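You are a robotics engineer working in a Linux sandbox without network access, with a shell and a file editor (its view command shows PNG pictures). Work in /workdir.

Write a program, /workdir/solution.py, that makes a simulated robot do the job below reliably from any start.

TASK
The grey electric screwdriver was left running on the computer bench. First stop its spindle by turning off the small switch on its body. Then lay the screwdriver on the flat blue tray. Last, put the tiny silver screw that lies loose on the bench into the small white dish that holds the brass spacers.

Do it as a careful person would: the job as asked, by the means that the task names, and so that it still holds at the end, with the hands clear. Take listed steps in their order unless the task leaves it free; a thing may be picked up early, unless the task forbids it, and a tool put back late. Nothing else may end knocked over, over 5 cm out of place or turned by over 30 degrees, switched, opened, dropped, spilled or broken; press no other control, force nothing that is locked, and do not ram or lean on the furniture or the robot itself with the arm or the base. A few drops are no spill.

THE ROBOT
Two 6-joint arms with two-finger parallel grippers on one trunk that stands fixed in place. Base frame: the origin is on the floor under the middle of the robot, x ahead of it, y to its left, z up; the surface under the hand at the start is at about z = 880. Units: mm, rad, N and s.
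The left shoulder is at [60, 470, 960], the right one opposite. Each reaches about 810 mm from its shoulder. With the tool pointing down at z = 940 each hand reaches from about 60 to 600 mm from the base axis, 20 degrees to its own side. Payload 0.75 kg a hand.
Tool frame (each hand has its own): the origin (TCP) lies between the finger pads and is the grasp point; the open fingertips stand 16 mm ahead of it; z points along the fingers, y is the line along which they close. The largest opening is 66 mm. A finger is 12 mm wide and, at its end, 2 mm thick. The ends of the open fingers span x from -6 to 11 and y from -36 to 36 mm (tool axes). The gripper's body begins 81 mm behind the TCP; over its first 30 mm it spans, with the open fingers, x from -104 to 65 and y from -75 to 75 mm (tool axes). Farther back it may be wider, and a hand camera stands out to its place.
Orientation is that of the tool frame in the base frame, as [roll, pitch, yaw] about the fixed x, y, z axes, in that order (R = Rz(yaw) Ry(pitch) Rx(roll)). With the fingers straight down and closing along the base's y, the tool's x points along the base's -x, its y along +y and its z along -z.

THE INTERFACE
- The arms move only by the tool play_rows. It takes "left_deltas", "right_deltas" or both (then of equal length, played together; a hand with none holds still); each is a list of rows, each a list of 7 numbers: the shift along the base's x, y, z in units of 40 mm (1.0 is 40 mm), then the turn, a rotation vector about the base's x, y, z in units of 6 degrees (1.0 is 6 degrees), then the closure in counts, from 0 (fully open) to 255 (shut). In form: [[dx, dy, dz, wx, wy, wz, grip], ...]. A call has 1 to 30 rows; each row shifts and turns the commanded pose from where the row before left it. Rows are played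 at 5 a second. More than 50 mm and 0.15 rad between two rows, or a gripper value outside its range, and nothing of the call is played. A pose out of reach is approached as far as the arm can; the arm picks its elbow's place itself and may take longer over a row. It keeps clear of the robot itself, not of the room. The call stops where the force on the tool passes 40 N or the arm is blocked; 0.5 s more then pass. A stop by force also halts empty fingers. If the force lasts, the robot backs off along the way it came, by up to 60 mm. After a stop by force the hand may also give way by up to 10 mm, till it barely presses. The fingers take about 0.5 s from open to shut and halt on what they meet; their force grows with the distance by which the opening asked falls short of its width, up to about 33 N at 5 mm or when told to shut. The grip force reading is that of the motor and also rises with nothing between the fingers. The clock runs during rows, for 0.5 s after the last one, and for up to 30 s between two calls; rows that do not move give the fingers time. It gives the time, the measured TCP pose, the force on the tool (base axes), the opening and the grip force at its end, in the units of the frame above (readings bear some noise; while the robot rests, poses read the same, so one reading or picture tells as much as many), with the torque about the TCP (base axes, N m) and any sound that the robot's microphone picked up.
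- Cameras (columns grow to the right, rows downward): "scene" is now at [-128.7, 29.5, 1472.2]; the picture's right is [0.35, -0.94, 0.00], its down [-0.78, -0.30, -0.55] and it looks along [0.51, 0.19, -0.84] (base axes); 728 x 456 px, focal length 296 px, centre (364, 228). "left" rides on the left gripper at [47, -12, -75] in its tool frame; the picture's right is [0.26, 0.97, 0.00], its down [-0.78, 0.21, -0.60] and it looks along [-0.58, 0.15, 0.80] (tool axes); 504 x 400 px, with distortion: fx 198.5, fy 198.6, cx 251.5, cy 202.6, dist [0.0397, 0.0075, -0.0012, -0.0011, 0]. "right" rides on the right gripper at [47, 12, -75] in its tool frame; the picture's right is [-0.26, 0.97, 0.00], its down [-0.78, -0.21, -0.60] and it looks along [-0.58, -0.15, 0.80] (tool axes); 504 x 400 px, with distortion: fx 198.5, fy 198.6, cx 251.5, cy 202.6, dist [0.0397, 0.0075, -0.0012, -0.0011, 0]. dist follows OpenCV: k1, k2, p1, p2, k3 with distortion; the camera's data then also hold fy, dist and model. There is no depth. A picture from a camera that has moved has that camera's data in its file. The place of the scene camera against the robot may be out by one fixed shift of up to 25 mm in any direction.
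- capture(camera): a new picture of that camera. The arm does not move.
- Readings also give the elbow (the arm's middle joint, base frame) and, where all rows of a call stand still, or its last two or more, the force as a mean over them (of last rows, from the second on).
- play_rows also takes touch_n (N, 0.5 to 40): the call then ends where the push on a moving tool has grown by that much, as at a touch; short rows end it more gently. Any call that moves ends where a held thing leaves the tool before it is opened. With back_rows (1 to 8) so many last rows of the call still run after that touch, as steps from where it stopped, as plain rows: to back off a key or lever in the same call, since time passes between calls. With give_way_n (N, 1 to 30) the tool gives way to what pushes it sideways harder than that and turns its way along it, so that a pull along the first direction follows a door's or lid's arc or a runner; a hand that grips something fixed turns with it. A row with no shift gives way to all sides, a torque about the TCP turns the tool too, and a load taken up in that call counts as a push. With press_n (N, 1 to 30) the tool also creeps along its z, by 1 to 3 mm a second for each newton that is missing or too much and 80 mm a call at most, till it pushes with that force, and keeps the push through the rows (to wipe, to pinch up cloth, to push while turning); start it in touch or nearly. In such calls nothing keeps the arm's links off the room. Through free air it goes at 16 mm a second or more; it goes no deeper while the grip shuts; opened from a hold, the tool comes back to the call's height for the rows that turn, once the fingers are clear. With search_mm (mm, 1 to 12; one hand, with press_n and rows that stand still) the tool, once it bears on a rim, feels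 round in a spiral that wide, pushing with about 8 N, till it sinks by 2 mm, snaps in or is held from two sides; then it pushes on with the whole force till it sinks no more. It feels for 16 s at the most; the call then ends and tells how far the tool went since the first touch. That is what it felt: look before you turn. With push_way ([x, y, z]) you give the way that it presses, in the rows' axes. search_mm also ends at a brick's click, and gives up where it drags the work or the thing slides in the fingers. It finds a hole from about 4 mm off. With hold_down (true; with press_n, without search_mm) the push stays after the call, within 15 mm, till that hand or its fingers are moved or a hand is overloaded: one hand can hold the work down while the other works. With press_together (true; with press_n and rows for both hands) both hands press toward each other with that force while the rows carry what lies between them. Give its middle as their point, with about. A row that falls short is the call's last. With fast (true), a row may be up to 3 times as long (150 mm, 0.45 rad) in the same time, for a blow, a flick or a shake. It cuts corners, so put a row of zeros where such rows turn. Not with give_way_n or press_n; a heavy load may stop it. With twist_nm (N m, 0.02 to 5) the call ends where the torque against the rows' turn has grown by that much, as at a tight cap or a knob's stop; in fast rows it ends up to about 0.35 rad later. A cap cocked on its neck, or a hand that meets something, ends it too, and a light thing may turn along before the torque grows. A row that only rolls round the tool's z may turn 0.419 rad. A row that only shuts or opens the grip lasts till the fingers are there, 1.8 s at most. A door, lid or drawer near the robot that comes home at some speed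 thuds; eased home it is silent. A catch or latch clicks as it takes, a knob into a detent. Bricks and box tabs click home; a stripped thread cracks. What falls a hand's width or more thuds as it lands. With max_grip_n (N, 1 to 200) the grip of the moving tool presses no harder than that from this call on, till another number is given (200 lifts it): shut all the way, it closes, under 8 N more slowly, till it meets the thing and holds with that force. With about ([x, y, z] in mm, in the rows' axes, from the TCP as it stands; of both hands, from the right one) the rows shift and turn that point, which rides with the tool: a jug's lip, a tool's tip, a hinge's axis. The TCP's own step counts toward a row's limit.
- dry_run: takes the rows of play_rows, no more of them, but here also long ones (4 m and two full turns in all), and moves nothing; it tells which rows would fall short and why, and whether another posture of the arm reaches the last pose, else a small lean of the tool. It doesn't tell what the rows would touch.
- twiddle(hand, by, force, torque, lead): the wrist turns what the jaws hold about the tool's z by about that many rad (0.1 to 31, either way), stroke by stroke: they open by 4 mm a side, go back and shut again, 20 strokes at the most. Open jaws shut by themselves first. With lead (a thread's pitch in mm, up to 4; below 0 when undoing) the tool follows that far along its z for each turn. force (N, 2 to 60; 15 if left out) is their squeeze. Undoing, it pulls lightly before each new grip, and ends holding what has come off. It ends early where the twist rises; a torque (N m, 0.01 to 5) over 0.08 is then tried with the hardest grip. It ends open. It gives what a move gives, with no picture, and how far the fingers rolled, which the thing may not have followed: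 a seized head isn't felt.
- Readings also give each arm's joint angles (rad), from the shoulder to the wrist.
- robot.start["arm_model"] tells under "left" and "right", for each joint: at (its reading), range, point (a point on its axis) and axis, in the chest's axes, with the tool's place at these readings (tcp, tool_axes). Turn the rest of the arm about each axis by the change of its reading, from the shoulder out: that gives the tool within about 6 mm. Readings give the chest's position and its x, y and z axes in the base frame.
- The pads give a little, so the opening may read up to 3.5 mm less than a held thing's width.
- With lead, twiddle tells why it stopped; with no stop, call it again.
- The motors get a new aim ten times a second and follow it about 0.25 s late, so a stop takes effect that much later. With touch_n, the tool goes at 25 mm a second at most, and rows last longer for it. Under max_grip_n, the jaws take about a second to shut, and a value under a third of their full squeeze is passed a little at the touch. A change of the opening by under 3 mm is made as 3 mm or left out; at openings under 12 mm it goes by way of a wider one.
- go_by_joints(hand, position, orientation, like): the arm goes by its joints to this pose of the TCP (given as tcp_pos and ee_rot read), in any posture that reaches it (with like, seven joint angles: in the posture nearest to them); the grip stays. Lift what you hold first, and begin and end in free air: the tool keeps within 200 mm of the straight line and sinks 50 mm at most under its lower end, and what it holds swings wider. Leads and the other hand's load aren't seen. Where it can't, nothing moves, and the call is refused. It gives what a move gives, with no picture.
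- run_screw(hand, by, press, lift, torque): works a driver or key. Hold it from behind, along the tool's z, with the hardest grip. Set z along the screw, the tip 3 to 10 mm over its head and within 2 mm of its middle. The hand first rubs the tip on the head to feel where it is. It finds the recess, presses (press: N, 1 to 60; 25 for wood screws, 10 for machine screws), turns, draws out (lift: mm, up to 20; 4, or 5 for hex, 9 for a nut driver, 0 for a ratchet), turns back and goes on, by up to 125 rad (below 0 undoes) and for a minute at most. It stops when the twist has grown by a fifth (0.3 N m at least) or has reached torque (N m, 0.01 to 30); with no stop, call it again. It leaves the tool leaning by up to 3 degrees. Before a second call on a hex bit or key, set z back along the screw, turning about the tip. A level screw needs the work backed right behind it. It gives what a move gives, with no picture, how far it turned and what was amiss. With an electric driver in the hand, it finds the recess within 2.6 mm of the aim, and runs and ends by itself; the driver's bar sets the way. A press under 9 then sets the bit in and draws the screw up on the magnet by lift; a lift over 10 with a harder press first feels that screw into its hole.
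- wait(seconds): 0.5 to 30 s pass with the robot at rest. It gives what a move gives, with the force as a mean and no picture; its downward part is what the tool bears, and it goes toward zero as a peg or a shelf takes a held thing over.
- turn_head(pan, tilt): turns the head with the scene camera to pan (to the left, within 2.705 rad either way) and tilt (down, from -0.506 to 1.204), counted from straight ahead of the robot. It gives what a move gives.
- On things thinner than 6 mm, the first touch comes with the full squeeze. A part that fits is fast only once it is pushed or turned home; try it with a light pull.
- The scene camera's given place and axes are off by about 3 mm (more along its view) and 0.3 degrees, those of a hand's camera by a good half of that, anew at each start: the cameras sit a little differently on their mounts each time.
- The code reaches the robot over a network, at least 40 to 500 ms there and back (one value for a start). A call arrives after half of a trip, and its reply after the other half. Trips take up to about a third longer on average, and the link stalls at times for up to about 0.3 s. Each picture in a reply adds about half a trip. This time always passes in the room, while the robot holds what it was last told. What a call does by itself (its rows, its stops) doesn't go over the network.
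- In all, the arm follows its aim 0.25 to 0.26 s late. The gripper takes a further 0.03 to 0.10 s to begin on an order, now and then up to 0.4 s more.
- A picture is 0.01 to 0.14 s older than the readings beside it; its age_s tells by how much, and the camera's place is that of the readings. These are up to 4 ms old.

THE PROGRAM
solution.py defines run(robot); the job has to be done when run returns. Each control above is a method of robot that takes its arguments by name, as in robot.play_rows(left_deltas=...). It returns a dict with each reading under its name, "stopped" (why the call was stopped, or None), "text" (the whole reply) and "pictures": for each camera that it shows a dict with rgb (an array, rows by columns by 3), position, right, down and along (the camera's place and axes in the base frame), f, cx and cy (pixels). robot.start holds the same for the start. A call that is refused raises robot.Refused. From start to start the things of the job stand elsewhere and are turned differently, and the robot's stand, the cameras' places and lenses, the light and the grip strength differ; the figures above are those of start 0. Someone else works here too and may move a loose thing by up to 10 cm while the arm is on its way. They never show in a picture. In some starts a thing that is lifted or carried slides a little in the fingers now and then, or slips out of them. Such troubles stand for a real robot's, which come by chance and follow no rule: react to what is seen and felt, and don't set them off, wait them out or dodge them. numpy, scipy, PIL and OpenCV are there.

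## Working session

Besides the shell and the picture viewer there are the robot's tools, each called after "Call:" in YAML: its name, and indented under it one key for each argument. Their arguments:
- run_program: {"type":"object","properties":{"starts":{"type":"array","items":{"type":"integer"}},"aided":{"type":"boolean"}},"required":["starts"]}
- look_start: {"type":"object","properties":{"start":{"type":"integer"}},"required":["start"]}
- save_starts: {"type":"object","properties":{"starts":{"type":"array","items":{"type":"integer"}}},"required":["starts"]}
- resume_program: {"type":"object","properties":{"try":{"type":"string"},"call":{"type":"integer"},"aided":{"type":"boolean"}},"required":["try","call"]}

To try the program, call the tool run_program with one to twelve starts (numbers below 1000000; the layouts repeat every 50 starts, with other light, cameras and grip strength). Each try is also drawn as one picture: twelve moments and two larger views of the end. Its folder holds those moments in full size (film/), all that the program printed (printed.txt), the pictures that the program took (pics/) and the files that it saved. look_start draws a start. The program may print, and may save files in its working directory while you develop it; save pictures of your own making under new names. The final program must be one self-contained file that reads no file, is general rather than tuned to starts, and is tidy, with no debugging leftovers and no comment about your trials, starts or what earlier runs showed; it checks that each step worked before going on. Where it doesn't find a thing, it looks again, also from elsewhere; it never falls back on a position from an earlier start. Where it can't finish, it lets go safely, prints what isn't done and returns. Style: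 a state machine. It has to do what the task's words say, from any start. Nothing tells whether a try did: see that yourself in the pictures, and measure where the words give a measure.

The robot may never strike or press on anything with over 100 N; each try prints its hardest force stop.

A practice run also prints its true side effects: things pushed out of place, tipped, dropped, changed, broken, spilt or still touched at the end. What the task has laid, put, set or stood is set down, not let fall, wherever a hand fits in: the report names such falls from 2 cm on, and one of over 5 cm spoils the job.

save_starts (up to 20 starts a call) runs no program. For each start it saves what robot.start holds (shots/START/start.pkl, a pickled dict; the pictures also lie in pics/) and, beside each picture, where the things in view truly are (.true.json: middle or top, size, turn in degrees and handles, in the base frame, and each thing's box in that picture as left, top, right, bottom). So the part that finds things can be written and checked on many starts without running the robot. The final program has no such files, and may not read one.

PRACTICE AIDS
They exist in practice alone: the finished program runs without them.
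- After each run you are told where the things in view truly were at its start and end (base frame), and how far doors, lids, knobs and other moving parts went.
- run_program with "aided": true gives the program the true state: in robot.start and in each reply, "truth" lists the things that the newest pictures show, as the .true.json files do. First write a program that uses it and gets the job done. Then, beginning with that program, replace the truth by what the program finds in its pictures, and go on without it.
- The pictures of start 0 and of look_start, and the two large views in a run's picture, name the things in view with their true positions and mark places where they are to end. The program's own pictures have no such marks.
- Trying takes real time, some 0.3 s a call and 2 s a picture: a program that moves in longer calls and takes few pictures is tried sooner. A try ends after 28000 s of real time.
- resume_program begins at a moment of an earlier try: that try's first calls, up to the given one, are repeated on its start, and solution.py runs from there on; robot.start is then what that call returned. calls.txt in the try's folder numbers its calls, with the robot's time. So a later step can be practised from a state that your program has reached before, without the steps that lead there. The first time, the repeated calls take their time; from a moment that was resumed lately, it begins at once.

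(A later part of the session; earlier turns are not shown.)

```bash
cd /workdir && sed -i 's/^MODES = .*/MODES = {}/' src/z_debug.py && sh build.sh && cat src/a_vision.py
```

```text
"""Switch the electric screwdriver off, lay it on the blue tray, put the loose screw in the dish.

The scene camera finds the things; a hand's own camera then fits a thing's outline, which gives
its pose relative to the fingers whatever the arm's readings are off by. Lengths are in mm.
"""
import cv2
import numpy as np
from scipy.spatial.transform import Rotation

BENCH = 880.0
WORK_AREA = (120.0, 680.0, -480.0, 520.0)      # x from, x to, y from, y to
WRIST = 200.0                                   # from the TCP back to the wrist
UP = np.array([0.0, 0.0, 1.0])
EVERY_WAY = np.radians(np.arange(0, 360, 5))


# ---------------------------------------------------------------- geometry

def turn(vector):
    return Rotation.from_rotvec(vector).as_matrix()


def turn_vector(matrix):
    return Rotation.from_matrix(matrix).as_rotvec()


def wrap(angle):
    return (angle + np.pi) % (2 * np.pi) - np.pi


def heading(angle):
    return np.array([np.cos(angle), np.sin(angle), 0.0])


def flat_distance(a, b):
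    return np.linalg.norm(np.asarray(a)[..., :2] - np.asarray(b)[..., :2], axis=-1)


def ramp(value, zero, one):
    return np.clip((value - zero) / (one - zero), 0, 1).astype(np.float32)


class Pose:
    """A rigid pose; called with points of its own frame, it gives them in the outer frame."""

    def __init__(self, pos, rot=np.eye(3)):
        self.pos, self.rot = np.array(pos, float), rot

    @classmethod
    def level(cls, pos, yaw):
        return cls(pos, turn(yaw * UP))

    def __call__(self, points):
        return np.asarray(points, float) @ self.rot.T + self.pos

    def __matmul__(self, inner):
        return Pose(self(inner.pos), self.rot @ inner.rot)

    def inverse(self):
        return Pose(-self.pos @ self.rot, self.rot.T)

    def shifted(self, shift):
        return Pose(self.pos + shift, self.rot)

    @property
    def yaw(self):
        return np.arctan2(self.rot[1, 0], self.rot[0, 0])

    @property
    def tilt(self):
        return np.arccos(np.clip(self.rot[2, 2], -1, 1))


def rolled(angle):
    return Pose([0, 0, 0], turn([angle, 0, 0]))


def rounded_box(low, high, radius):
    """Points whose convex hull is a box with rounded edges."""
    middle, half = np.add(low, high) / 2, np.subtract(high, low) / 2 - radius
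    steps = np.linspace(0, np.pi / 2, 5)
    octant = np.array([np.cos(b) * heading(a) + np.sin(b) * UP for a in steps for b in steps])
    signs = [np.array([i, j, k]) for i in (-1, 1) for j in (-1, 1) for k in (-1, 1)]
    return np.vstack([middle + sign * (half + radius * octant) for sign in signs])


# ---------------------------------------------------------------- the things

class Thing:
    """patches: (colour, weight, x from, x to, y from, y to), its look from above.
    solids: (colour, points), the convex parts that make its outline; later ones hide earlier ones."""

    def __init__(self, height, patches, solids):
        self.height, self.patches, self.solids = height, patches, solids


def surround(colour, weight, x0, x1, half, gap):
    """Patches all round a rectangle."""
    far = gap + 10
    return [(colour, weight / 3, x0, x1, half + gap, half + far),
            (colour, weight / 3, x0, x1, -half - far, -half - gap),
            (colour, weight / 6, x1 + gap, x1 + far, -half, half),
            (colour, weight / 6, x0 - far, x0 - gap, -half, half)]


# The screwdriver's x points to its bit. Its toggle leans to +y when on and to -y when off.
BODY = rounded_box([-92.5, -12.8, -12.8], [50, 12.8, 12.8], 6.3)
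PLATE = rounded_box([-69, -11, 12.5], [-55, 11, 14], 0.2)
TOGGLE = rounded_box([-4.3, -3.5, 0], [4.3, 3.5, 16], 1.7)
TOGGLE_ON, TOGGLE_OFF = (Pose([-62, 0, 12.7], turn([lean, 0, 0])) for lean in (-0.49, 0.49))
END_FOR_END = Pose.level([-42.5, 0, 0], np.pi)
SIDES = (0.0, np.pi / 2, -np.pi / 2)            # it lies upright, or has rolled onto either side
PROPPED = 2.35                                  # or further, onto an edge and its toggle (the other way when off)
ROUND_BODY = surround("grey", -1, -92, 50, 13, 12)
BARE_BODY = Thing(26, [("grey", 1, -90, 48, -9, 9), *ROUND_BODY], [("casing", BODY)])


def driver_model(side=0.0, off=False):
    """The screwdriver in a level frame, rolled about its axis by side."""
    body, toggle = ("casing", rolled(side)(BODY)), ("dark", (rolled(side) @ (TOGGLE_OFF if off else TOGGLE_ON))(TOGGLE))
    patches = [("grey", 0.8, -45, 48, -9, 9), ("grey", 0.2, -90, -78, -9, 9), ("dark", 0.6, -68, -56, -8, 8),
               ("dark", -0.6, -45, 48, -8, 8), *ROUND_BODY]
    return Thing(26, patches, [toggle, body] if side else [body, ("dark", PLATE), toggle])


TRAY = Thing(14, [("blue", 1, -145, 145, -90, 90), *surround("blue", -1, -150, 150, 95, 4)],
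             [("blue", rounded_box([-150, -95, -7], [150, 95, 7], 2))])
DISH = Thing(14, [("white", 1, -48, 48, -33, 33), *surround("white", -1, -50, 50, 35, 6)],
             [("white", rounded_box([-50, -35, -21], [50, 35, 21], 7) / [1, 1, 3])])
DISH_FLOOR = -3.0                               # in the dish's own frame
SCREW_AXIS = 2.5                                # above what it lies on
FINGER = np.array([[x, 33 + y, 16] for x in (-1.5, 8.1) for y in (0.2, 2.4)]
                  + [[x, 33 + y, -8] for x in (-6.3, 13.7) for y in (0.6, 9.4)])
OPEN_FINGERS = Thing(0, [], [("dark", FINGER), ("dark", FINGER * [1, -1, 1])])
TIP = np.array([3.3, 0.0, 16.0])                # the middle between the fingertips, in the tool's frame


# ---------------------------------------------------------------- seeing

class View:
    """A picture with its camera. Colours are judged against the bench top, whatever the light."""

    def __init__(self, picture, shift=0.0):
        axes = np.array([picture["right"], picture["down"], picture["along"]], float).T
        self.camera = Pose(np.add(picture["position"], shift), Rotation.from_matrix(axes).as_matrix())
        self.focal = np.array([picture["f"], picture.get("fy", picture["f"])])
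        self.centre = np.array([picture["cx"], picture["cy"]])
        self.distortion = picture.get("dist", np.zeros(5))
        self.rgb = np.asarray(picture["rgb"], np.float32)
        red, green, blue = cv2.split(np.log(cv2.GaussianBlur(self.rgb, (0, 0), 0.7) + 6))
        light, cold, lush = (red + green + blue) / 3, blue - red, green - (red + blue) / 2
        bright = light > np.percentile(light, 90) - 0.6
        bench = bright & (abs(cold + 0.25) < 0.25) & (abs(lush - 0.04) < 0.08)
        bench = bench if bench.sum() > 500 else bright
        bench &= abs(cold - np.percentile(cold[bench], 40)) < 0.09
        self.light, self.cold, self.lush = light, cold, lush = [
            channel - np.median(channel[bench]) for channel in (light, cold, lush)]
        neutral = ramp(cold, 0.8, 0.55) * ramp(lush, 0.12, 0.04)
        shaded = (abs(light + 0.6) < 0.3) & (abs(lush) < 0.08) & (abs(cold + 0.08) < 0.14)
        shade_warmth = np.clip(-np.median(np.r_[cold[shaded], 0]), 0, 0.14) * ramp(light, 0, -0.5)
        self.colour = {
            "grey": neutral * ramp(cold, 0.0, 0.24) * ramp(light, -1.5, -1.1),
            "casing": neutral * ramp(cold + shade_warmth, 0.0, 0.34) * ramp(light, -1.5, -1.1),
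            "white": neutral * ramp(cold, 0.0, 0.24) * ramp(light, -0.9, -0.3),
            "blue": ramp(cold, 0.25, 0.8) * ramp(light, -1.6, -1.2),
            "dark": ramp(light, 0.1, -1.3),
            "black": ramp(light, -1.1, -1.5),
            "brass": ramp(cold, -0.3, -0.6) * ramp(light, -1.2, -0.9),
            "bench": ramp(abs(cold + 0.03), 0.2, 0.13) * ramp(abs(lush), 0.09, 0.06) * ramp(light, -0.9, -0.7)}
        window = int(np.clip(13 * self.focal[0] / (self.camera.pos[2] - BENCH), 6, 30)) * 2 + 1
        for colour in ("white", "blue"):        # fill in the shade on the inner walls of the dish and the tray
            self.colour[colour] = cv2.morphologyEx(self.colour[colour], cv2.MORPH_CLOSE,
                                                   np.ones((window // 6 * 2 + 1,) * 2))
        lighter, colder = (channel - self.background(channel, window) for channel in (light, cold))
        _, labels, stats, _ = cv2.connectedComponentsWithStats((light < -1.0).astype(np.uint8))
        robot = (labels > 0) & (stats[labels, cv2.CC_STAT_AREA] > 1500)
        speck = ramp(np.hypot(lighter / 0.14, colder / 0.06), 0.7, 2.0)
        self.colour["robot"] = cv2.dilate(robot.astype(np.float32), np.ones((7, 7)))
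        self.colour["speck"] = speck = speck * (1 - self.colour["robot"])
        self.colour["steel"] = speck * ramp(colder, -0.08, 0.02) * ramp(cold, 0.7, 0.5) * ramp(abs(lush), 0.2, 0.12)

    @staticmethod
    def background(channel, window):
        return cv2.medianBlur(np.clip(channel * 100 + 150.5, 0, 255).astype(np.uint8), window) / np.float32(100) - 1.5

    def project(self, points):
        local = self.camera.inverse()(points)
        depth = np.maximum(local[..., 2], 1e-3)
        x, y = np.clip(local[..., 0] / depth, -3, 3), np.clip(local[..., 1] / depth, -3, 3)
        k1, k2, p1, p2 = self.distortion[:4]
        r2 = x * x + y * y
        gain = 1 + k1 * r2 + k2 * r2 * r2
        bent = [x * gain + 2 * p1 * x * y + p2 * (r2 + 2 * x * x),
                y * gain + 2 * p2 * x * y + p1 * (r2 + 2 * y * y)]
        return np.stack(bent, -1) * self.focal + self.centre

    @staticmethod
    def sample(image, pixels, outside=0.0):
        pixels = np.asarray(pixels, np.float32)
        rows = pixels.reshape(-1, pixels.shape[-2], 2)
        values = cv2.remap(image, rows[..., 0], rows[..., 1], cv2.INTER_LINEAR, borderValue=outside)
        return values.reshape(pixels.shape[:-1] + image.shape[2:])

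    def hide(self, thing, pose):
        """Keep a thing that is known from being taken for the screwdriver."""
        pixels = silhouette(self, thing.solids[0][1], pose)[1]
        for colour in ("grey", "casing"):
            cv2.fillConvexPoly(self.colour[colour], pixels.round().astype(np.int32), 0.0)

    def at(self, colour, points, outside=0.0):
        """How much of a colour is seen at these points of the room."""
        return self.sample(self.colour[colour], self.project(points), outside)


def grid(area, z, step):
    x, y = np.meshgrid(np.arange(area[0], area[1], step), np.arange(area[2], area[3], step), indexing="ij")
    return np.stack([x, y, np.full_like(x, z)], -1)


def around(point, reach):
    return point[0] - reach, point[0] + reach, point[1] - reach, point[1] + reach


def search(view, thing, area=WORK_AREA, yaws=EVERY_WAY):
    """The pose on the bench that best matches the thing's look from above, or None."""
    step = np.abs([patch[2:] for patch in thing.patches]).max() / 40
    points = grid(area, BENCH + 0.7 * thing.height, step)
    maps = {colour: view.at(colour, points) for colour in {patch[0] for patch in thing.patches}}
    offsets = grid((-50, 51, -50, 51), 0.0, 1.0) * step
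    best_score, best = 0.5, None
    for yaw in yaws:
        x, y, _ = np.moveaxis(offsets @ turn(yaw * UP), -1, 0)
        kernels = dict.fromkeys(maps, 0)
        for colour, weight, x0, x1, y0, y1 in thing.patches:
            patch = (x >= x0) & (x <= x1) & (y >= y0) & (y <= y1)
            kernels[colour] = kernels[colour] + weight * patch / patch.sum()
        score = sum(cv2.filter2D(maps[colour], -1, kernels[colour], borderType=cv2.BORDER_CONSTANT)
                    for colour in maps)
        if score.max() > best_score:
            best_score = score.max()
            best = Pose.level(points.reshape(-1, 3)[score.argmax()] - 0.2 * thing.height * UP, yaw)
    return best


def clutter(view, points):
    """Where these points show anything but bare bench top."""
    return (view.at("speck", points) > 0.5) | (view.at("bench", points) < 0.3)


def find_screws(view, area, floor=BENCH, step=0.6):
    """Screw-sized steel specks on the bench, likeliest first, as (score, pose with x towards the head)."""
    points = grid(area, floor + SCREW_AXIS, step)
    marked, steel, bench = clutter(view, points).astype(np.uint8), view.at("steel", points), view.at("bench", points)
    half = round(17 / step)
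    lengthy = np.zeros_like(marked)
    for yaw in EVERY_WAY[:36:2]:
        end = np.round(half * heading(yaw)[:2]).astype(int)
        line = cv2.line(np.zeros((2 * half + 1,) * 2, np.uint8), half - end, half + end, 1)
        lengthy |= cv2.morphologyEx(marked, cv2.MORPH_OPEN, line | line[::-1, ::-1])
    specks = marked & ~cv2.dilate(lengthy, np.ones((3, 3))) & (steel > 0.3)
    count, labels = cv2.connectedComponents(cv2.morphologyEx(specks, cv2.MORPH_CLOSE, np.ones((3, 3))))
    found = []
    for label in np.flatnonzero(np.bincount(labels.ravel()) * step ** 2 > 22)[1:]:
        blob = points[labels == label]
        centroid = blob.mean(0)
        axis = np.linalg.svd(blob - centroid, full_matrices=False)[2][0]
        pose = Pose.level(centroid, np.arctan2(axis[1], axis[0]))
        local = pose.inverse()(blob)
        (length, width, _), middle = np.ptp(local, axis=0) + step, (local[:, 0].max() + local[:, 0].min()) / 2
        ring = abs(flat_distance(points, centroid) - 17) < 4
        score = (steel[labels == label].mean() * ramp(bench[ring].mean(), 0.3, 0.85)
                 * np.exp(-((length - 20) / 9) ** 2 - ((width - 8) / 7) ** 2))
        if score > 0.15:
            found.append((score, pose @ Pose.level([middle, 0, 0], np.pi * (middle > 0))))
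    return sorted(found, key=lambda entry: -entry[0])


def steel_in_dish(view, dish):
    """The area of the largest screw-sized patch of fine detail on the dish's floor that is not brass or robot."""
    step = 0.5
    local = grid((-50, 50, -35, 35), DISH_FLOOR + SCREW_AXIS, step)
    pixels, kernel = view.project(dish(local)), np.ones((11, 11))
    light = view.sample(view.light, pixels)
    detail = cv2.morphologyEx(light, cv2.MORPH_CLOSE, kernel) - cv2.morphologyEx(light, cv2.MORPH_OPEN, kernel)
    other = np.maximum(view.at("brass", dish(local)), view.at("robot", dish(local), 1.0))
    floor = (abs(local[..., :2]) < [41, 26]).all(-1) & (cv2.dilate(other, np.ones((15, 15))) < 0.3)
    overexposed = np.median(view.sample(view.rgb, pixels)) > 248
    marked = floor & (detail > (0.04 if overexposed else 0.11))
    blobs = cv2.connectedComponentsWithStats(marked.astype(np.uint8))[2][1:]
    return blobs[blobs[:, 2:4].max(1, initial=0) * step < 32, cv2.CC_STAT_AREA].max(initial=0) * step ** 2


def silhouette(view, solid, pose):
    """Points on a convex solid's outline (in its own frame), their pixels and outward normals."""
    local = (view.camera.inverse() @ pose)(solid)
    towards = (local / np.linalg.norm(local, axis=1)[:, None]).mean(0)
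    local = local @ turn(np.cross(UP, towards / np.linalg.norm(towards)))
    depth = np.maximum(local[:, 2], 5)
    pixels = local[:, :2] / depth[:, None] * view.focal
    hull = cv2.convexHull(pixels.astype(np.float32), returnPoints=False)[:, 0]
    hull = np.r_[hull, hull[0]]
    way = np.r_[0, np.cumsum(np.linalg.norm(np.diff(pixels[hull], axis=0), axis=1))]
    stops = np.linspace(0, way[-1], int(np.clip(way[-1] / 3, 16, 400)), endpoint=False)
    weighted = np.stack([np.interp(stops, way, column / depth[hull]) for column in solid[hull].T], 1)
    points = weighted / np.interp(stops, way, 1 / depth[hull])[:, None]
    pixels = view.project(pose(points))
    along = np.roll(pixels, -1, 0) - np.roll(pixels, 1, 0)
    return points, pixels, along[:, ::-1] * [1, -1] / (np.linalg.norm(along, axis=1)[:, None] + 1e-9)


def outline(view, thing, pose):
    """Per solid: its colour and the part of its silhouette that the thing's other solids leave free."""
    parts = [silhouette(view, solid, pose) for _, solid in thing.solids]
    for index, (points, pixels, normals) in enumerate(parts):
        free = np.ones(len(points), bool)
        for other in set(range(1, len(parts))) - {index}:
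            cover = parts[other][1].astype(np.float32)
            free &= np.array([cv2.pointPolygonTest(cover, tuple(pixel), True) < -1.5 for pixel in pixels])
        if free.any():
            yield thing.solids[index][0], points[free], pixels[free], normals[free]


def find_edges(view, colour, pixels, normals, reach):
    """Per outline point: the pixel where the colour ends, whether that is clear, whether it is in view."""
    offsets = np.arange(-reach - 2, reach + 2.1, 0.5)
    rays = pixels[:, None] + offsets[:, None] * normals[:, None]
    profile = view.sample(view.colour[colour], rays, np.nan)
    windows = np.lib.stride_tricks.sliding_window_view(profile, 9, axis=1)
    fall, offsets = np.nan_to_num(windows @ [1, 1, 1, 1, 0, -1, -1, -1, -1] / 4), offsets[4:-4]
    peak = np.clip(np.argmax(fall * (1 - 0.35 * (offsets / reach) ** 2), 1), 1, len(offsets) - 2)
    before, top, after = (fall[np.arange(len(peak)), peak + k] for k in (-1, 0, 1))
    offset = offsets[peak] + 0.25 * np.clip((before - after) / np.minimum(before - 2 * top + after, -1e-6), -2, 2)
    edge = pixels + normals * offset[:, None]
    in_view = view.sample(view.colour["black"], edge + 2.5 * normals, 1.0) < 0.5
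    return edge, (top > 0.15) & in_view, in_view


def match(view, thing, guess, spread, reach=0, about=(0, 0, 0)):
    """Fit the thing's outline to the picture: (the share of it that agrees, its pose).

    spread: how far the guess may be off along and round its own axes (round the point about);
    reach: how many pixels to search first.
    """
    def moved(change):
        rot = turn(change[3:])
        return guess @ Pose(about + change[:3] - rot @ about, rot)

    stiffness = 1 / np.array(spread, float) ** 2
    change = np.zeros(6)
    if reach:
        slope = (view.project(guess(about + np.eye(3))) - view.project(guess(about))).T
        slides = grid(around((0, 0), reach), 0, 2.0)[..., :2].reshape(-1, 2)
        shifts = spread[:3] * (slides @ np.linalg.pinv(slope * spread[:3]).T)
        score, seen = np.zeros((2, len(shifts)))
        for colour, points, _, normals in outline(view, thing, guess):
            soft = cv2.GaussianBlur(view.colour[colour], (0, 0), 1.5)
            pixels = view.project(guess(points + shifts[:, None]))
            inner, outer = (view.sample(soft, pixels + side * normals, np.nan) for side in (-3, 3))
            score, seen = score + np.nansum(inner - outer, 1), seen + np.isfinite(inner - outer).sum(1)
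        change[:3] = shifts[np.argmax(score / (seen + seen.max() / 2 + 1) - 0.01 * shifts ** 2 @ stiffness[:3])]
    for width in (10, 8, 6, 4, 3, 3):
        parts = [(points, normals, *find_edges(view, colour, pixels, normals, width))
                 for colour, points, pixels, normals in outline(view, thing, moved(change))]
        points, normals, edges, clear, in_view = (np.concatenate(column) for column in zip(*parts))
        if clear.sum() < 20:
            return 0.0, guess

        def misfit(trial):
            return ((view.project(moved(trial)(points[clear])) - edges[clear]) * normals[clear]).sum(1)

        for _ in range(3):
            error = misfit(change)
            slope = np.stack([(misfit(change + d) - error) / d.sum() for d in np.diag([0.01] * 3 + [1e-4] * 3)], 1)
            weight = 0.25 / (1 + (4 * error / width) ** 2)
            normal = slope.T @ (weight[:, None] * slope) + np.diag(stiffness)
            change = change - np.linalg.solve(normal, slope.T @ (weight * error) + stiffness * change)
    return (abs(misfit(change)) < 1.2).sum() / in_view.sum(), moved(change)


def fit(*arguments, least=0.6):
    """The matched pose, or None where too little of the outline agrees."""
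    agreement, pose = match(*arguments)
    return pose if agreement > least else None


def edge_share(view, pixels, normals):
    """The share of these outline points at which the picture has an edge."""
    profile = view.sample(view.light, pixels[:, None] + np.arange(-4.0, 4.1)[:, None] * normals[:, None])
    return ramp(abs(profile[:, 2:] - profile[:, :-2]).max(1), 0.05, 0.2).mean()


def toggle_lean(view, driver):
    """Above zero where the toggle's outline shows on its on side, below zero where on its off side."""
    on, off = (edge_share(view, *silhouette(view, toggle(TOGGLE), driver)[1:]) for toggle in (TOGGLE_ON, TOGGLE_OFF))
    return on - off


def identify_driver(view, expected, off, pointing):
    """(side, pose) of the screwdriver that lies near here, or None.

    Its switch tells which way round it lies; where that is hidden, the way it last pointed does.
    """
    yaws = expected.yaw + np.radians(np.arange(-30, 31, 5))
    found = [search(view, thing, around(expected.pos, 200), yaws) for thing in (driver_model(), BARE_BODY)]
    options = []
    for guess in (pose for rough in (expected, *found) if rough for pose in (rough, rough @ END_FOR_END)):
        for side in (*SIDES, -PROPPED if off else PROPPED):
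            model = driver_model(side, off)
            agreement, pose = match(view, model, guess, (15, 15, 10, 0.06, 0.06, 0.08), 24)
            switch = [edge_share(view, *part[2:]) for part in outline(view, model, pose) if part[0] == "dark"]
            evidence = np.mean(switch or [0]) + 0.25 * pose.rot[:, 0] @ pointing
            TD.append("%.2f+%.2f" % (agreement, np.mean(switch or [0])))  # DBG
            if agreement > 0.75 - 0.2 * min(evidence, 1):
                options.append((agreement + evidence + 0.1 * (side == 0), side, pose))
    return max(options, key=lambda option: option[0])[1:] if options else None
```

```bash
cd /workdir && cat src/b_arm.py src/c_plan.py
```

```text
# ---------------------------------------------------------------- the arms

class Trouble(Exception):
    """A step did not go as planned; the job takes stock and goes on from there."""


def hand_pose(pos, yaw, lean=(0.0, 0.0)):
    """Fingers down, camera on the side away from yaw; the hand then leans by the flat vector lean."""
    return Pose(pos, turn([-lean[1], lean[0], 0]) @ turn(yaw * UP) @ np.diag([-1.0, 1.0, -1.0]))


def tips_at(pos, yaw, lean=(0.0, 0.0)):
    return hand_pose(pos, yaw, lean) @ Pose(-TIP)


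def yaw_and_lean(rot):
    back = -rot[:, 2]
    lean = back[:2] / np.sinc(np.arccos(np.clip(back[2], -1, 1)) / np.pi)
    upright = turn([lean[1], -lean[0], 0]) @ rot
    return np.arctan2(-upright[1, 0], -upright[0, 0]), lean


def backed(pose, distance):
    """The hand's pose drawn back along its fingers."""
    return pose.shifted(-distance * pose.rot[:, 2])


class Rig:
    """The robot, its latest readings, and the state of the switch, which clicks whenever it goes over."""

    def __init__(self, robot):
        self.robot, self.readings, self.switched_off = robot, robot.start, False

    def call(self, control, **arguments):
        try:
            self.readings = getattr(self.robot, control)(**arguments)
        except self.robot.Refused as refusal:
            raise Trouble(f"a move was refused: {refusal}")
        self.switched_off ^= "click" in str(self.readings.get("heard"))
        return self.readings["stopped"]

    def look(self, camera, shift=0.0):
        return View(self.robot.capture(camera=camera)["pictures"][camera], shift)


class Arm:
    """One arm. Its joints are soft, so every move is reckoned from where the hand has got to."""

    def __init__(self, rig, side):
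        self.rig, self.side, self.closure = rig, side, 0.0
        outward = 1 if side == "left" else -1
        self.shoulder = np.add(rig.readings["chest position"], [60, 470 * outward, 0])
        self.rest = hand_pose([280, 420 * outward, BENCH + 270], 0.0)
        self.square_yaw = -0.26 * outward           # the hand's picture then lies square to the bench
        fingers = fit(View(rig.readings["pictures"][side]), OPEN_FINGERS, self.pose, (3, 3, 3, 1e-3, 1e-3, 1e-3), 12)
        self.mount_error = fingers.inverse()(self.pose.pos) if fingers else np.zeros(3)

    @property
    def pose(self):
        readings = self.rig.readings
        return Pose(readings[self.side + "_tcp_pos"],
                    Rotation.from_euler("xyz", readings[self.side + "_ee_rot"]).as_matrix())

    @property
    def opening(self):
        return self.rig.readings[self.side + "_opening"]

    @property
    def push(self):
        return self.rig.readings[self.side + "_force"][2]

    def look(self):
        return self.rig.look(self.side, self.pose.rot @ self.mount_error)

    def bearing(self, points):
        away = points - self.shoulder
        return np.arctan2(away[..., 1], away[..., 0])

    def strain(self, pos, rot):
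        """How awkward it is to have the TCP at pos (one point or many); infinite out of reach."""
        wrist = pos - WRIST * rot[:, 2]
        stretch = np.linalg.norm(wrist - self.shoulder, axis=-1)
        roll = abs(wrap(yaw_and_lean(rot)[0] - self.bearing(wrist)))
        cost = (np.maximum(stretch - 530, 0) / 20) ** 2 + np.maximum(roll - 2.4, 0) * 3
        return np.where((stretch < 580) & (stretch > 250) & (roll < 2.95), cost, np.inf)

    def play(self, shifts, turns=None, **options):
        turns = np.zeros_like(shifts) if turns is None else turns
        rows = np.c_[np.divide(shifts, 40), np.degrees(turns) / 6, np.full(len(shifts), self.closure)]
        for first in range(0, len(rows), 30):
            stopped = self.rig.call("play_rows", **{self.side + "_deltas": rows[first:first + 30].tolist()}, **options)
            if stopped:
                raise Trouble(f"the {self.side} arm stopped: {stopped}")

    def move(self, goal, within=None, stride=30.0):
        """Go straight to the pose; then, if asked, creep on till within so many mm or resting on something."""
        ends = []
        for pose in (self.pose, goal):
            yaw, lean = yaw_and_lean(pose.rot)
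            bearing = self.bearing(backed(pose, WRIST).pos)
            ends.append(np.r_[pose.pos, bearing + wrap(yaw - bearing), lean])
        way = ends[1] - ends[0]
        count = int(max(np.linalg.norm(way[:3]) / stride, (abs(way[3]) + np.linalg.norm(way[4:])) / 0.13)) + 1
        path = [hand_pose(at[:3], at[3], at[4:]) for at in np.linspace(*ends, count + 1)]
        self.play(np.diff([pose.pos for pose in path], axis=0),
                  [turn_vector(after.rot @ before.rot.T) for before, after in zip(path, path[1:])])
        for _ in range(10 if within else 0):
            error = goal.pos - self.pose.pos
            if np.linalg.norm(error) < within or error[2] < 0 and self.push > 15:
                break
            if np.linalg.norm(error) > 35:
                raise Trouble(f"the {self.side} arm fell short")
            self.play([error])

    def lift(self, height, within=None):
        self.move(self.pose.shifted(height * UP), within, stride=15)

    def take_up_slack(self):
        """Rise a little: the joints then bear the arm from below, and it does not dip when it next draws in."""
        self.lift(6, within=3)

    def set_jaws(self, opening):
        self.closure = 255 * (1 - opening / 66)
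        self.play(np.zeros((1, 3)))

    def touch_down(self, goal):
        """Sink towards the pose in small steps until the hand stops following, then ease off to a bare touch."""
        self.move(goal.shifted(14 * UP), stride=10)
        friction = self.push
        for _ in range(30):
            start = self.pose.pos
            self.play([[*np.clip(0.6 * (goal.pos - start)[:2], -1.5, 1.5), -2]])
            sunk = start[2] - self.pose.pos[2]
            TD.append("%.1f/%.0f" % (self.pose.pos[2] - goal.pos[2], self.push))  # DBG
            if sunk > 1.2:
                friction = max(friction, self.push)
            elif self.push > min(friction + (5 if sunk < 0.35 else 14), 26):
                break
        else:
            raise Trouble(f"the {self.side} hand found no surface")
        self.ease_off(friction)
        print("   down", " ".join(TD[-5:]), self.pose.pos - goal.pos, self.push); TD.clear()  # DBG

    def ease_off(self, push):
        for _ in range(6):
            if self.push > push:
                self.play([1.5 * UP])

    def let_go(self, opening):
        self.set_jaws(opening)
        self.lift(45)

    def park(self):
        if np.linalg.norm(self.pose.pos - self.rest.pos) > 25:
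            if self.pose.pos[2] < BENCH + 100:
                self.move(backed(self.pose, min(BENCH + 120 - self.pose.pos[2], 80)), stride=20)
            self.move(self.rest, stride=40)


# ---------------------------------------------------------------- planning for the screwdriver

GRIP_POINT = np.array([-20.0, 0.0, 7.0])        # the TCP on the screwdriver, near its middle of mass
FOOTPRINT = np.array([[x, y, 0] for x in (-92, 50) for y in (-13, 13)] + [[93, 0, 0]], float)
SPINE = np.array([[x, 0, 0] for x in range(-80, 81, 20)], float)
ROLLS = (0.0, -0.15, 0.15, -0.3, 0.3)
SWITCH_GRIPS = [hand_pose(GRIP_POINT, 0.0, (pitch, 0)) for pitch in (0.25, 0.12, 0.0)]
CARRY_GRIPS = [hand_pose(GRIP_POINT, yaw, (pitch, 0))
               for yaw in (0.0, np.pi) for pitch in (0.0, 0.2, -0.2, 0.4, -0.4, 0.6, -0.6)]
PUSH = hand_pose([-66, -4, 34.5], 0.0, (-0.98, 0))      # the other hand, its fingers astride the toggle
WATCH = PUSH.shifted([-22, 0, 24])
CLEARANCE = 40.0                                # under what is carried


def aslant(grip, roll):
    """The grip rolled about the screwdriver's axis, and raised to keep the lower fingertip off the bench."""
    return rolled(roll) @ grip.shifted(20 * abs(roll) * UP)


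def grip_cost(arm, spots, rot, grip, roll):
    """The cost of holding the screwdriver so, with its origin at the spots and turned by rot."""
    hand = Pose([0, 0, 0], rot) @ rolled(roll) @ grip
    pitch = np.linalg.norm(yaw_and_lean(grip.rot)[1])
    return arm.strain(spots + hand.pos, hand.rot) + 20 * roll ** 2 + 25 * max(pitch - 0.25, 0) ** 2


def cheapest(options):
    """Of (cost, ...) options, the cheapest that can be done, or None."""
    best = min(filter(None, options), key=lambda option: option[0], default=None)
    return best if best and np.isfinite(best[0]) else None


def plan_lay(arm, grip, tray):
    """(cost, the screwdriver's pose) for laying it well inside the tray, or None."""
    spots = grid((-120, 121, -60, 61), 0.0, 10.0).reshape(-1, 3)
    reach = np.vstack([FOOTPRINT, [[x, y, 0] for x in (-62, GRIP_POINT[0]) for y in (-22, 22)]])
    options = []
    for yaw in EVERY_WAY[::3]:
        corners = spots[:, None] + reach @ turn(yaw * UP).T
        margin = (np.array([146, 91]) - abs(corners[..., :2])).min((1, 2))
        if margin.max() < 14:
            continue
        places, rot = tray(spots[margin >= 14]) + 10 * UP, tray.rot @ turn(yaw * UP)
        overhang = np.maximum(tray.pos[0] - 30 - (places + rot @ GRIP_POINT)[:, 0], 0)
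        tightness = ((np.maximum(45 - margin[margin >= 14], 0) / 15) ** 2 + (overhang / 10) ** 2
                     + flat_distance(places, tray.pos) / 200)
        twist = 0.3 * abs(wrap(yaw_and_lean(rot @ grip.rot)[0] - yaw_and_lean(arm.pose.rot)[0]))
        for roll in ROLLS:
            cost = grip_cost(arm, places, rot, grip, roll) + tightness + twist
            options.append((cost.min(), Pose(places[cost.argmin()], rot) @ rolled(roll)))
    return cheapest(options)


def plan_pick(arms, grips, driver, failed, then=lambda arm, grip: (0,)):
    """(cost, arm, grip, roll) for taking the screwdriver so that the next step can be done, or None.

    Earlier grips are preferred, and so are those that are not among the failed (arm, grip).
    """
    options = []
    for arm in arms:
        for rank, grip in enumerate(grips):
            pick = cheapest([(grip_cost(arm, driver.pos, driver.rot, grip, roll), roll) for roll in ROLLS])
            sequel = pick and then(arm, grip)
            if sequel:
                cost = pick[0] + sequel[0] + 2 * rank / len(grips) + failed.count((arm, grip))
                options.append((cost, arm, grip, pick[1]))
    return cheapest(options)


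def plan_showing(holder, pusher, grip, side, free):
    """(cost, the screwdriver's pose) for holding its rear end towards the other arm, or None.

    Where it is held on its side, the two hands share that roll, and need more room below.
    """
    held = holder.pose @ grip.inverse()
    spots = grid((260, 421, -300, 301), BENCH + 13 + CLEARANCE + 25 * abs(side), 16.0).reshape(-1, 3)
    wrist = rolled(side)(backed(PUSH, WRIST).pos)
    options = []
    for yaw in EVERY_WAY:
        rot, facing = turn(yaw * UP) @ rolled(-side / 2).rot, spots[abs(wrap(pusher.bearing(spots) - yaw)) < 0.1]
        if len(facing):
            stretch = np.linalg.norm(facing + rot @ wrist - pusher.shoulder, axis=1)
            cost = (grip_cost(holder, facing, rot, grip, 0.0) + ((stretch - 525) / 25) ** 2
                    + np.maximum(35 - free.room(facing, rot), 0) / 10 + flat_distance(facing, held.pos) / 100)
            options.append((cost.min(), Pose(facing[cost.argmin()], rot)))
    return cheapest(options)


def plan_pass(holder, grip, roll, takers, free):
    """(cost, the screwdriver's pose) on bare bench where one of the (cost, arm, grip) can take it, or None."""
    spots = grid((240, 481, -300, 401), BENCH + 13, 12.0).reshape(-1, 3)
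    options = []
    for yaw in EVERY_WAY[::2]:
        rot = turn(yaw * UP)
        room = free.room(spots, rot)
        taking = [cost + grip_cost(arm, spots, rot, new_grip, 0.0) for cost, arm, new_grip in takers]
        cost = (grip_cost(holder, spots, rot, grip, roll) + np.min(taking, 0, initial=np.inf)
                + np.where(room > 28, np.maximum(55 - room, 0) / 6, np.inf)
                + flat_distance(spots, holder.pose.pos) / 200)
        options.append((cost.min(), Pose(spots[cost.argmin()], rot)))
    return cheapest(options)


class FreeSpace:
    """How far each place is from anything but bare bench top, once the screwdriver is lifted."""
    STEP = 4.0

    def __init__(self, view, driver, tray, dish):
        points = grid(WORK_AREA, BENCH, self.STEP)
        bare = (view.at("bench", points) > 0.5) | (abs(driver.inverse()(points)[..., :2]) < [120, 40]).all(-1)
        specks = [(pose, (10, 6)) for _, pose in find_screws(view, WORK_AREA, step=1.2)]
        for pose, half in [(tray, (150, 95)), (dish, (50, 35))] + specks:
            bare &= (abs(pose.inverse()(points)[..., :2]) > half).any(-1)
        self.corner = points[0, 0, :2]
        self.distance = cv2.distanceTransform(bare.astype(np.uint8), cv2.DIST_L2, 5) * self.STEP

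    def room(self, spots, rot):
        """The least room round the screwdriver's axis at each of these spots."""
        cells = ((spots[:, None] + SPINE @ rot.T)[..., :2] - self.corner) / self.STEP
        return View.sample(self.distance, cells[..., ::-1]).min(1)


# ---------------------------------------------------------------- planning for the screw

HEAD_GRIP = 4.0                                 # from the screw's middle towards its head
PINCHES = [tips_at([0, 0, -SCREW_AXIS], yaw, (pitch, 0)) for pitch in (0.0, 0.15, -0.15, 0.3, -0.3, 0.45, -0.45)
           for yaw in (0.0, np.pi)]
LOOKOUTS = [np.array([x, y, BENCH + 115.0]) for y in (240, 420, 60, -120, -300) for x in (245, 335, 425)]


def plan_reach(arm, point, yaw):
    """(cost, the hand's pose) for having the fingertips at the point, as upright as the reach allows, or None."""
    poses = [(lean, tips_at(point, yaw, -lean * heading(arm.bearing(point)))) for lean in np.arange(0, 0.7, 0.05)]
    return cheapest([(arm.strain(pose.pos, pose.rot) + 12 * lean ** 2, pose) for lean, pose in poses])


def plan_pinch(arm, screw):
    """(cost, the hand's pose on the screw) with the fingers on either side of it, or None."""
    options = []
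    for pinch in PINCHES:
        for roll in (0.0, -0.1, 0.1, -0.2, 0.2):
            hand = screw @ rolled(roll) @ pinch
            yaw, lean = yaw_and_lean(hand.rot)
            twist = abs(wrap(yaw - yaw_and_lean(arm.pose.rot)[0]))
            cost = arm.strain(hand.pos, hand.rot) + 20 * lean @ lean + 60 * roll ** 2 + 0.5 * twist
            options.append((cost, rolled(roll) @ pinch))
    return cheapest(options)


def plan_gap(view, screw):
    """(cost, the fingers' shift on the screw, their opening) that keeps them off its neighbours."""
    options = []
    for opening in (24, 20, 16):
        swept = grid((-8, 8.1, -opening / 2 - 6, opening / 2 + 6.1), 0.0, 1.0)
        for along in (HEAD_GRIP, HEAD_GRIP - 2, HEAD_GRIP - 4, HEAD_GRIP - 6):
            for aside in (0, -2, 2):
                points = swept + [along, aside, 0]
                crowd = (clutter(view, screw(points)) & (abs(points[..., 1]) > 6)).mean()
                cost = 100 * crowd + (HEAD_GRIP - along) / 2 + (24 - opening + 2 * abs(aside)) / 4
                options.append((cost, np.array([along, aside, 0]), opening))
    return cheapest(options)


def plan_drop(arm, view, dish):
    """(cost, the hand's pose on the dish) for setting the screw down clear of the spacers and the wall."""
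    step = 1.0
    floor = grid((-50, 50.1, -35, 35.1), 0.0, step)
    free = (view.at("brass", dish(floor)) < 0.5) & (view.at("robot", dish(floor), 1.0) < 0.5)
    free &= (abs(floor[..., :2]) < [48, 33]).all(-1)
    room = cv2.distanceTransform(free.astype(np.uint8), cv2.DIST_L2, 5) * step
    spots = grid((-36, 37, -22, 23), DISH_FLOOR, 2.0).reshape(-1, 3)
    footprint = np.array([[x, y, 0] for x in (-5, 0, 5) for y in (-10, 0, 10)] + [[-13, 0, 0], [13, 0, 0]])
    options = []
    for twist in np.arange(-0.75, 0.8, 0.25):
        plan = plan_reach(arm, dish.pos, arm.bearing(dish.pos) + twist)
        if plan:
            rot = dish.rot.T @ plan[1].rot
            cells = ((spots[:, None] + footprint @ rot.T)[..., :2] - floor[0, 0, :2]) / step
            least = View.sample(room, cells[..., ::-1]).min(1) - flat_distance(spots, [0, 0]) / 20
            options.append((abs(twist) - least.max(), Pose(spots[least.argmax()], rot) @ Pose(-TIP)))
    return cheapest(options)
```

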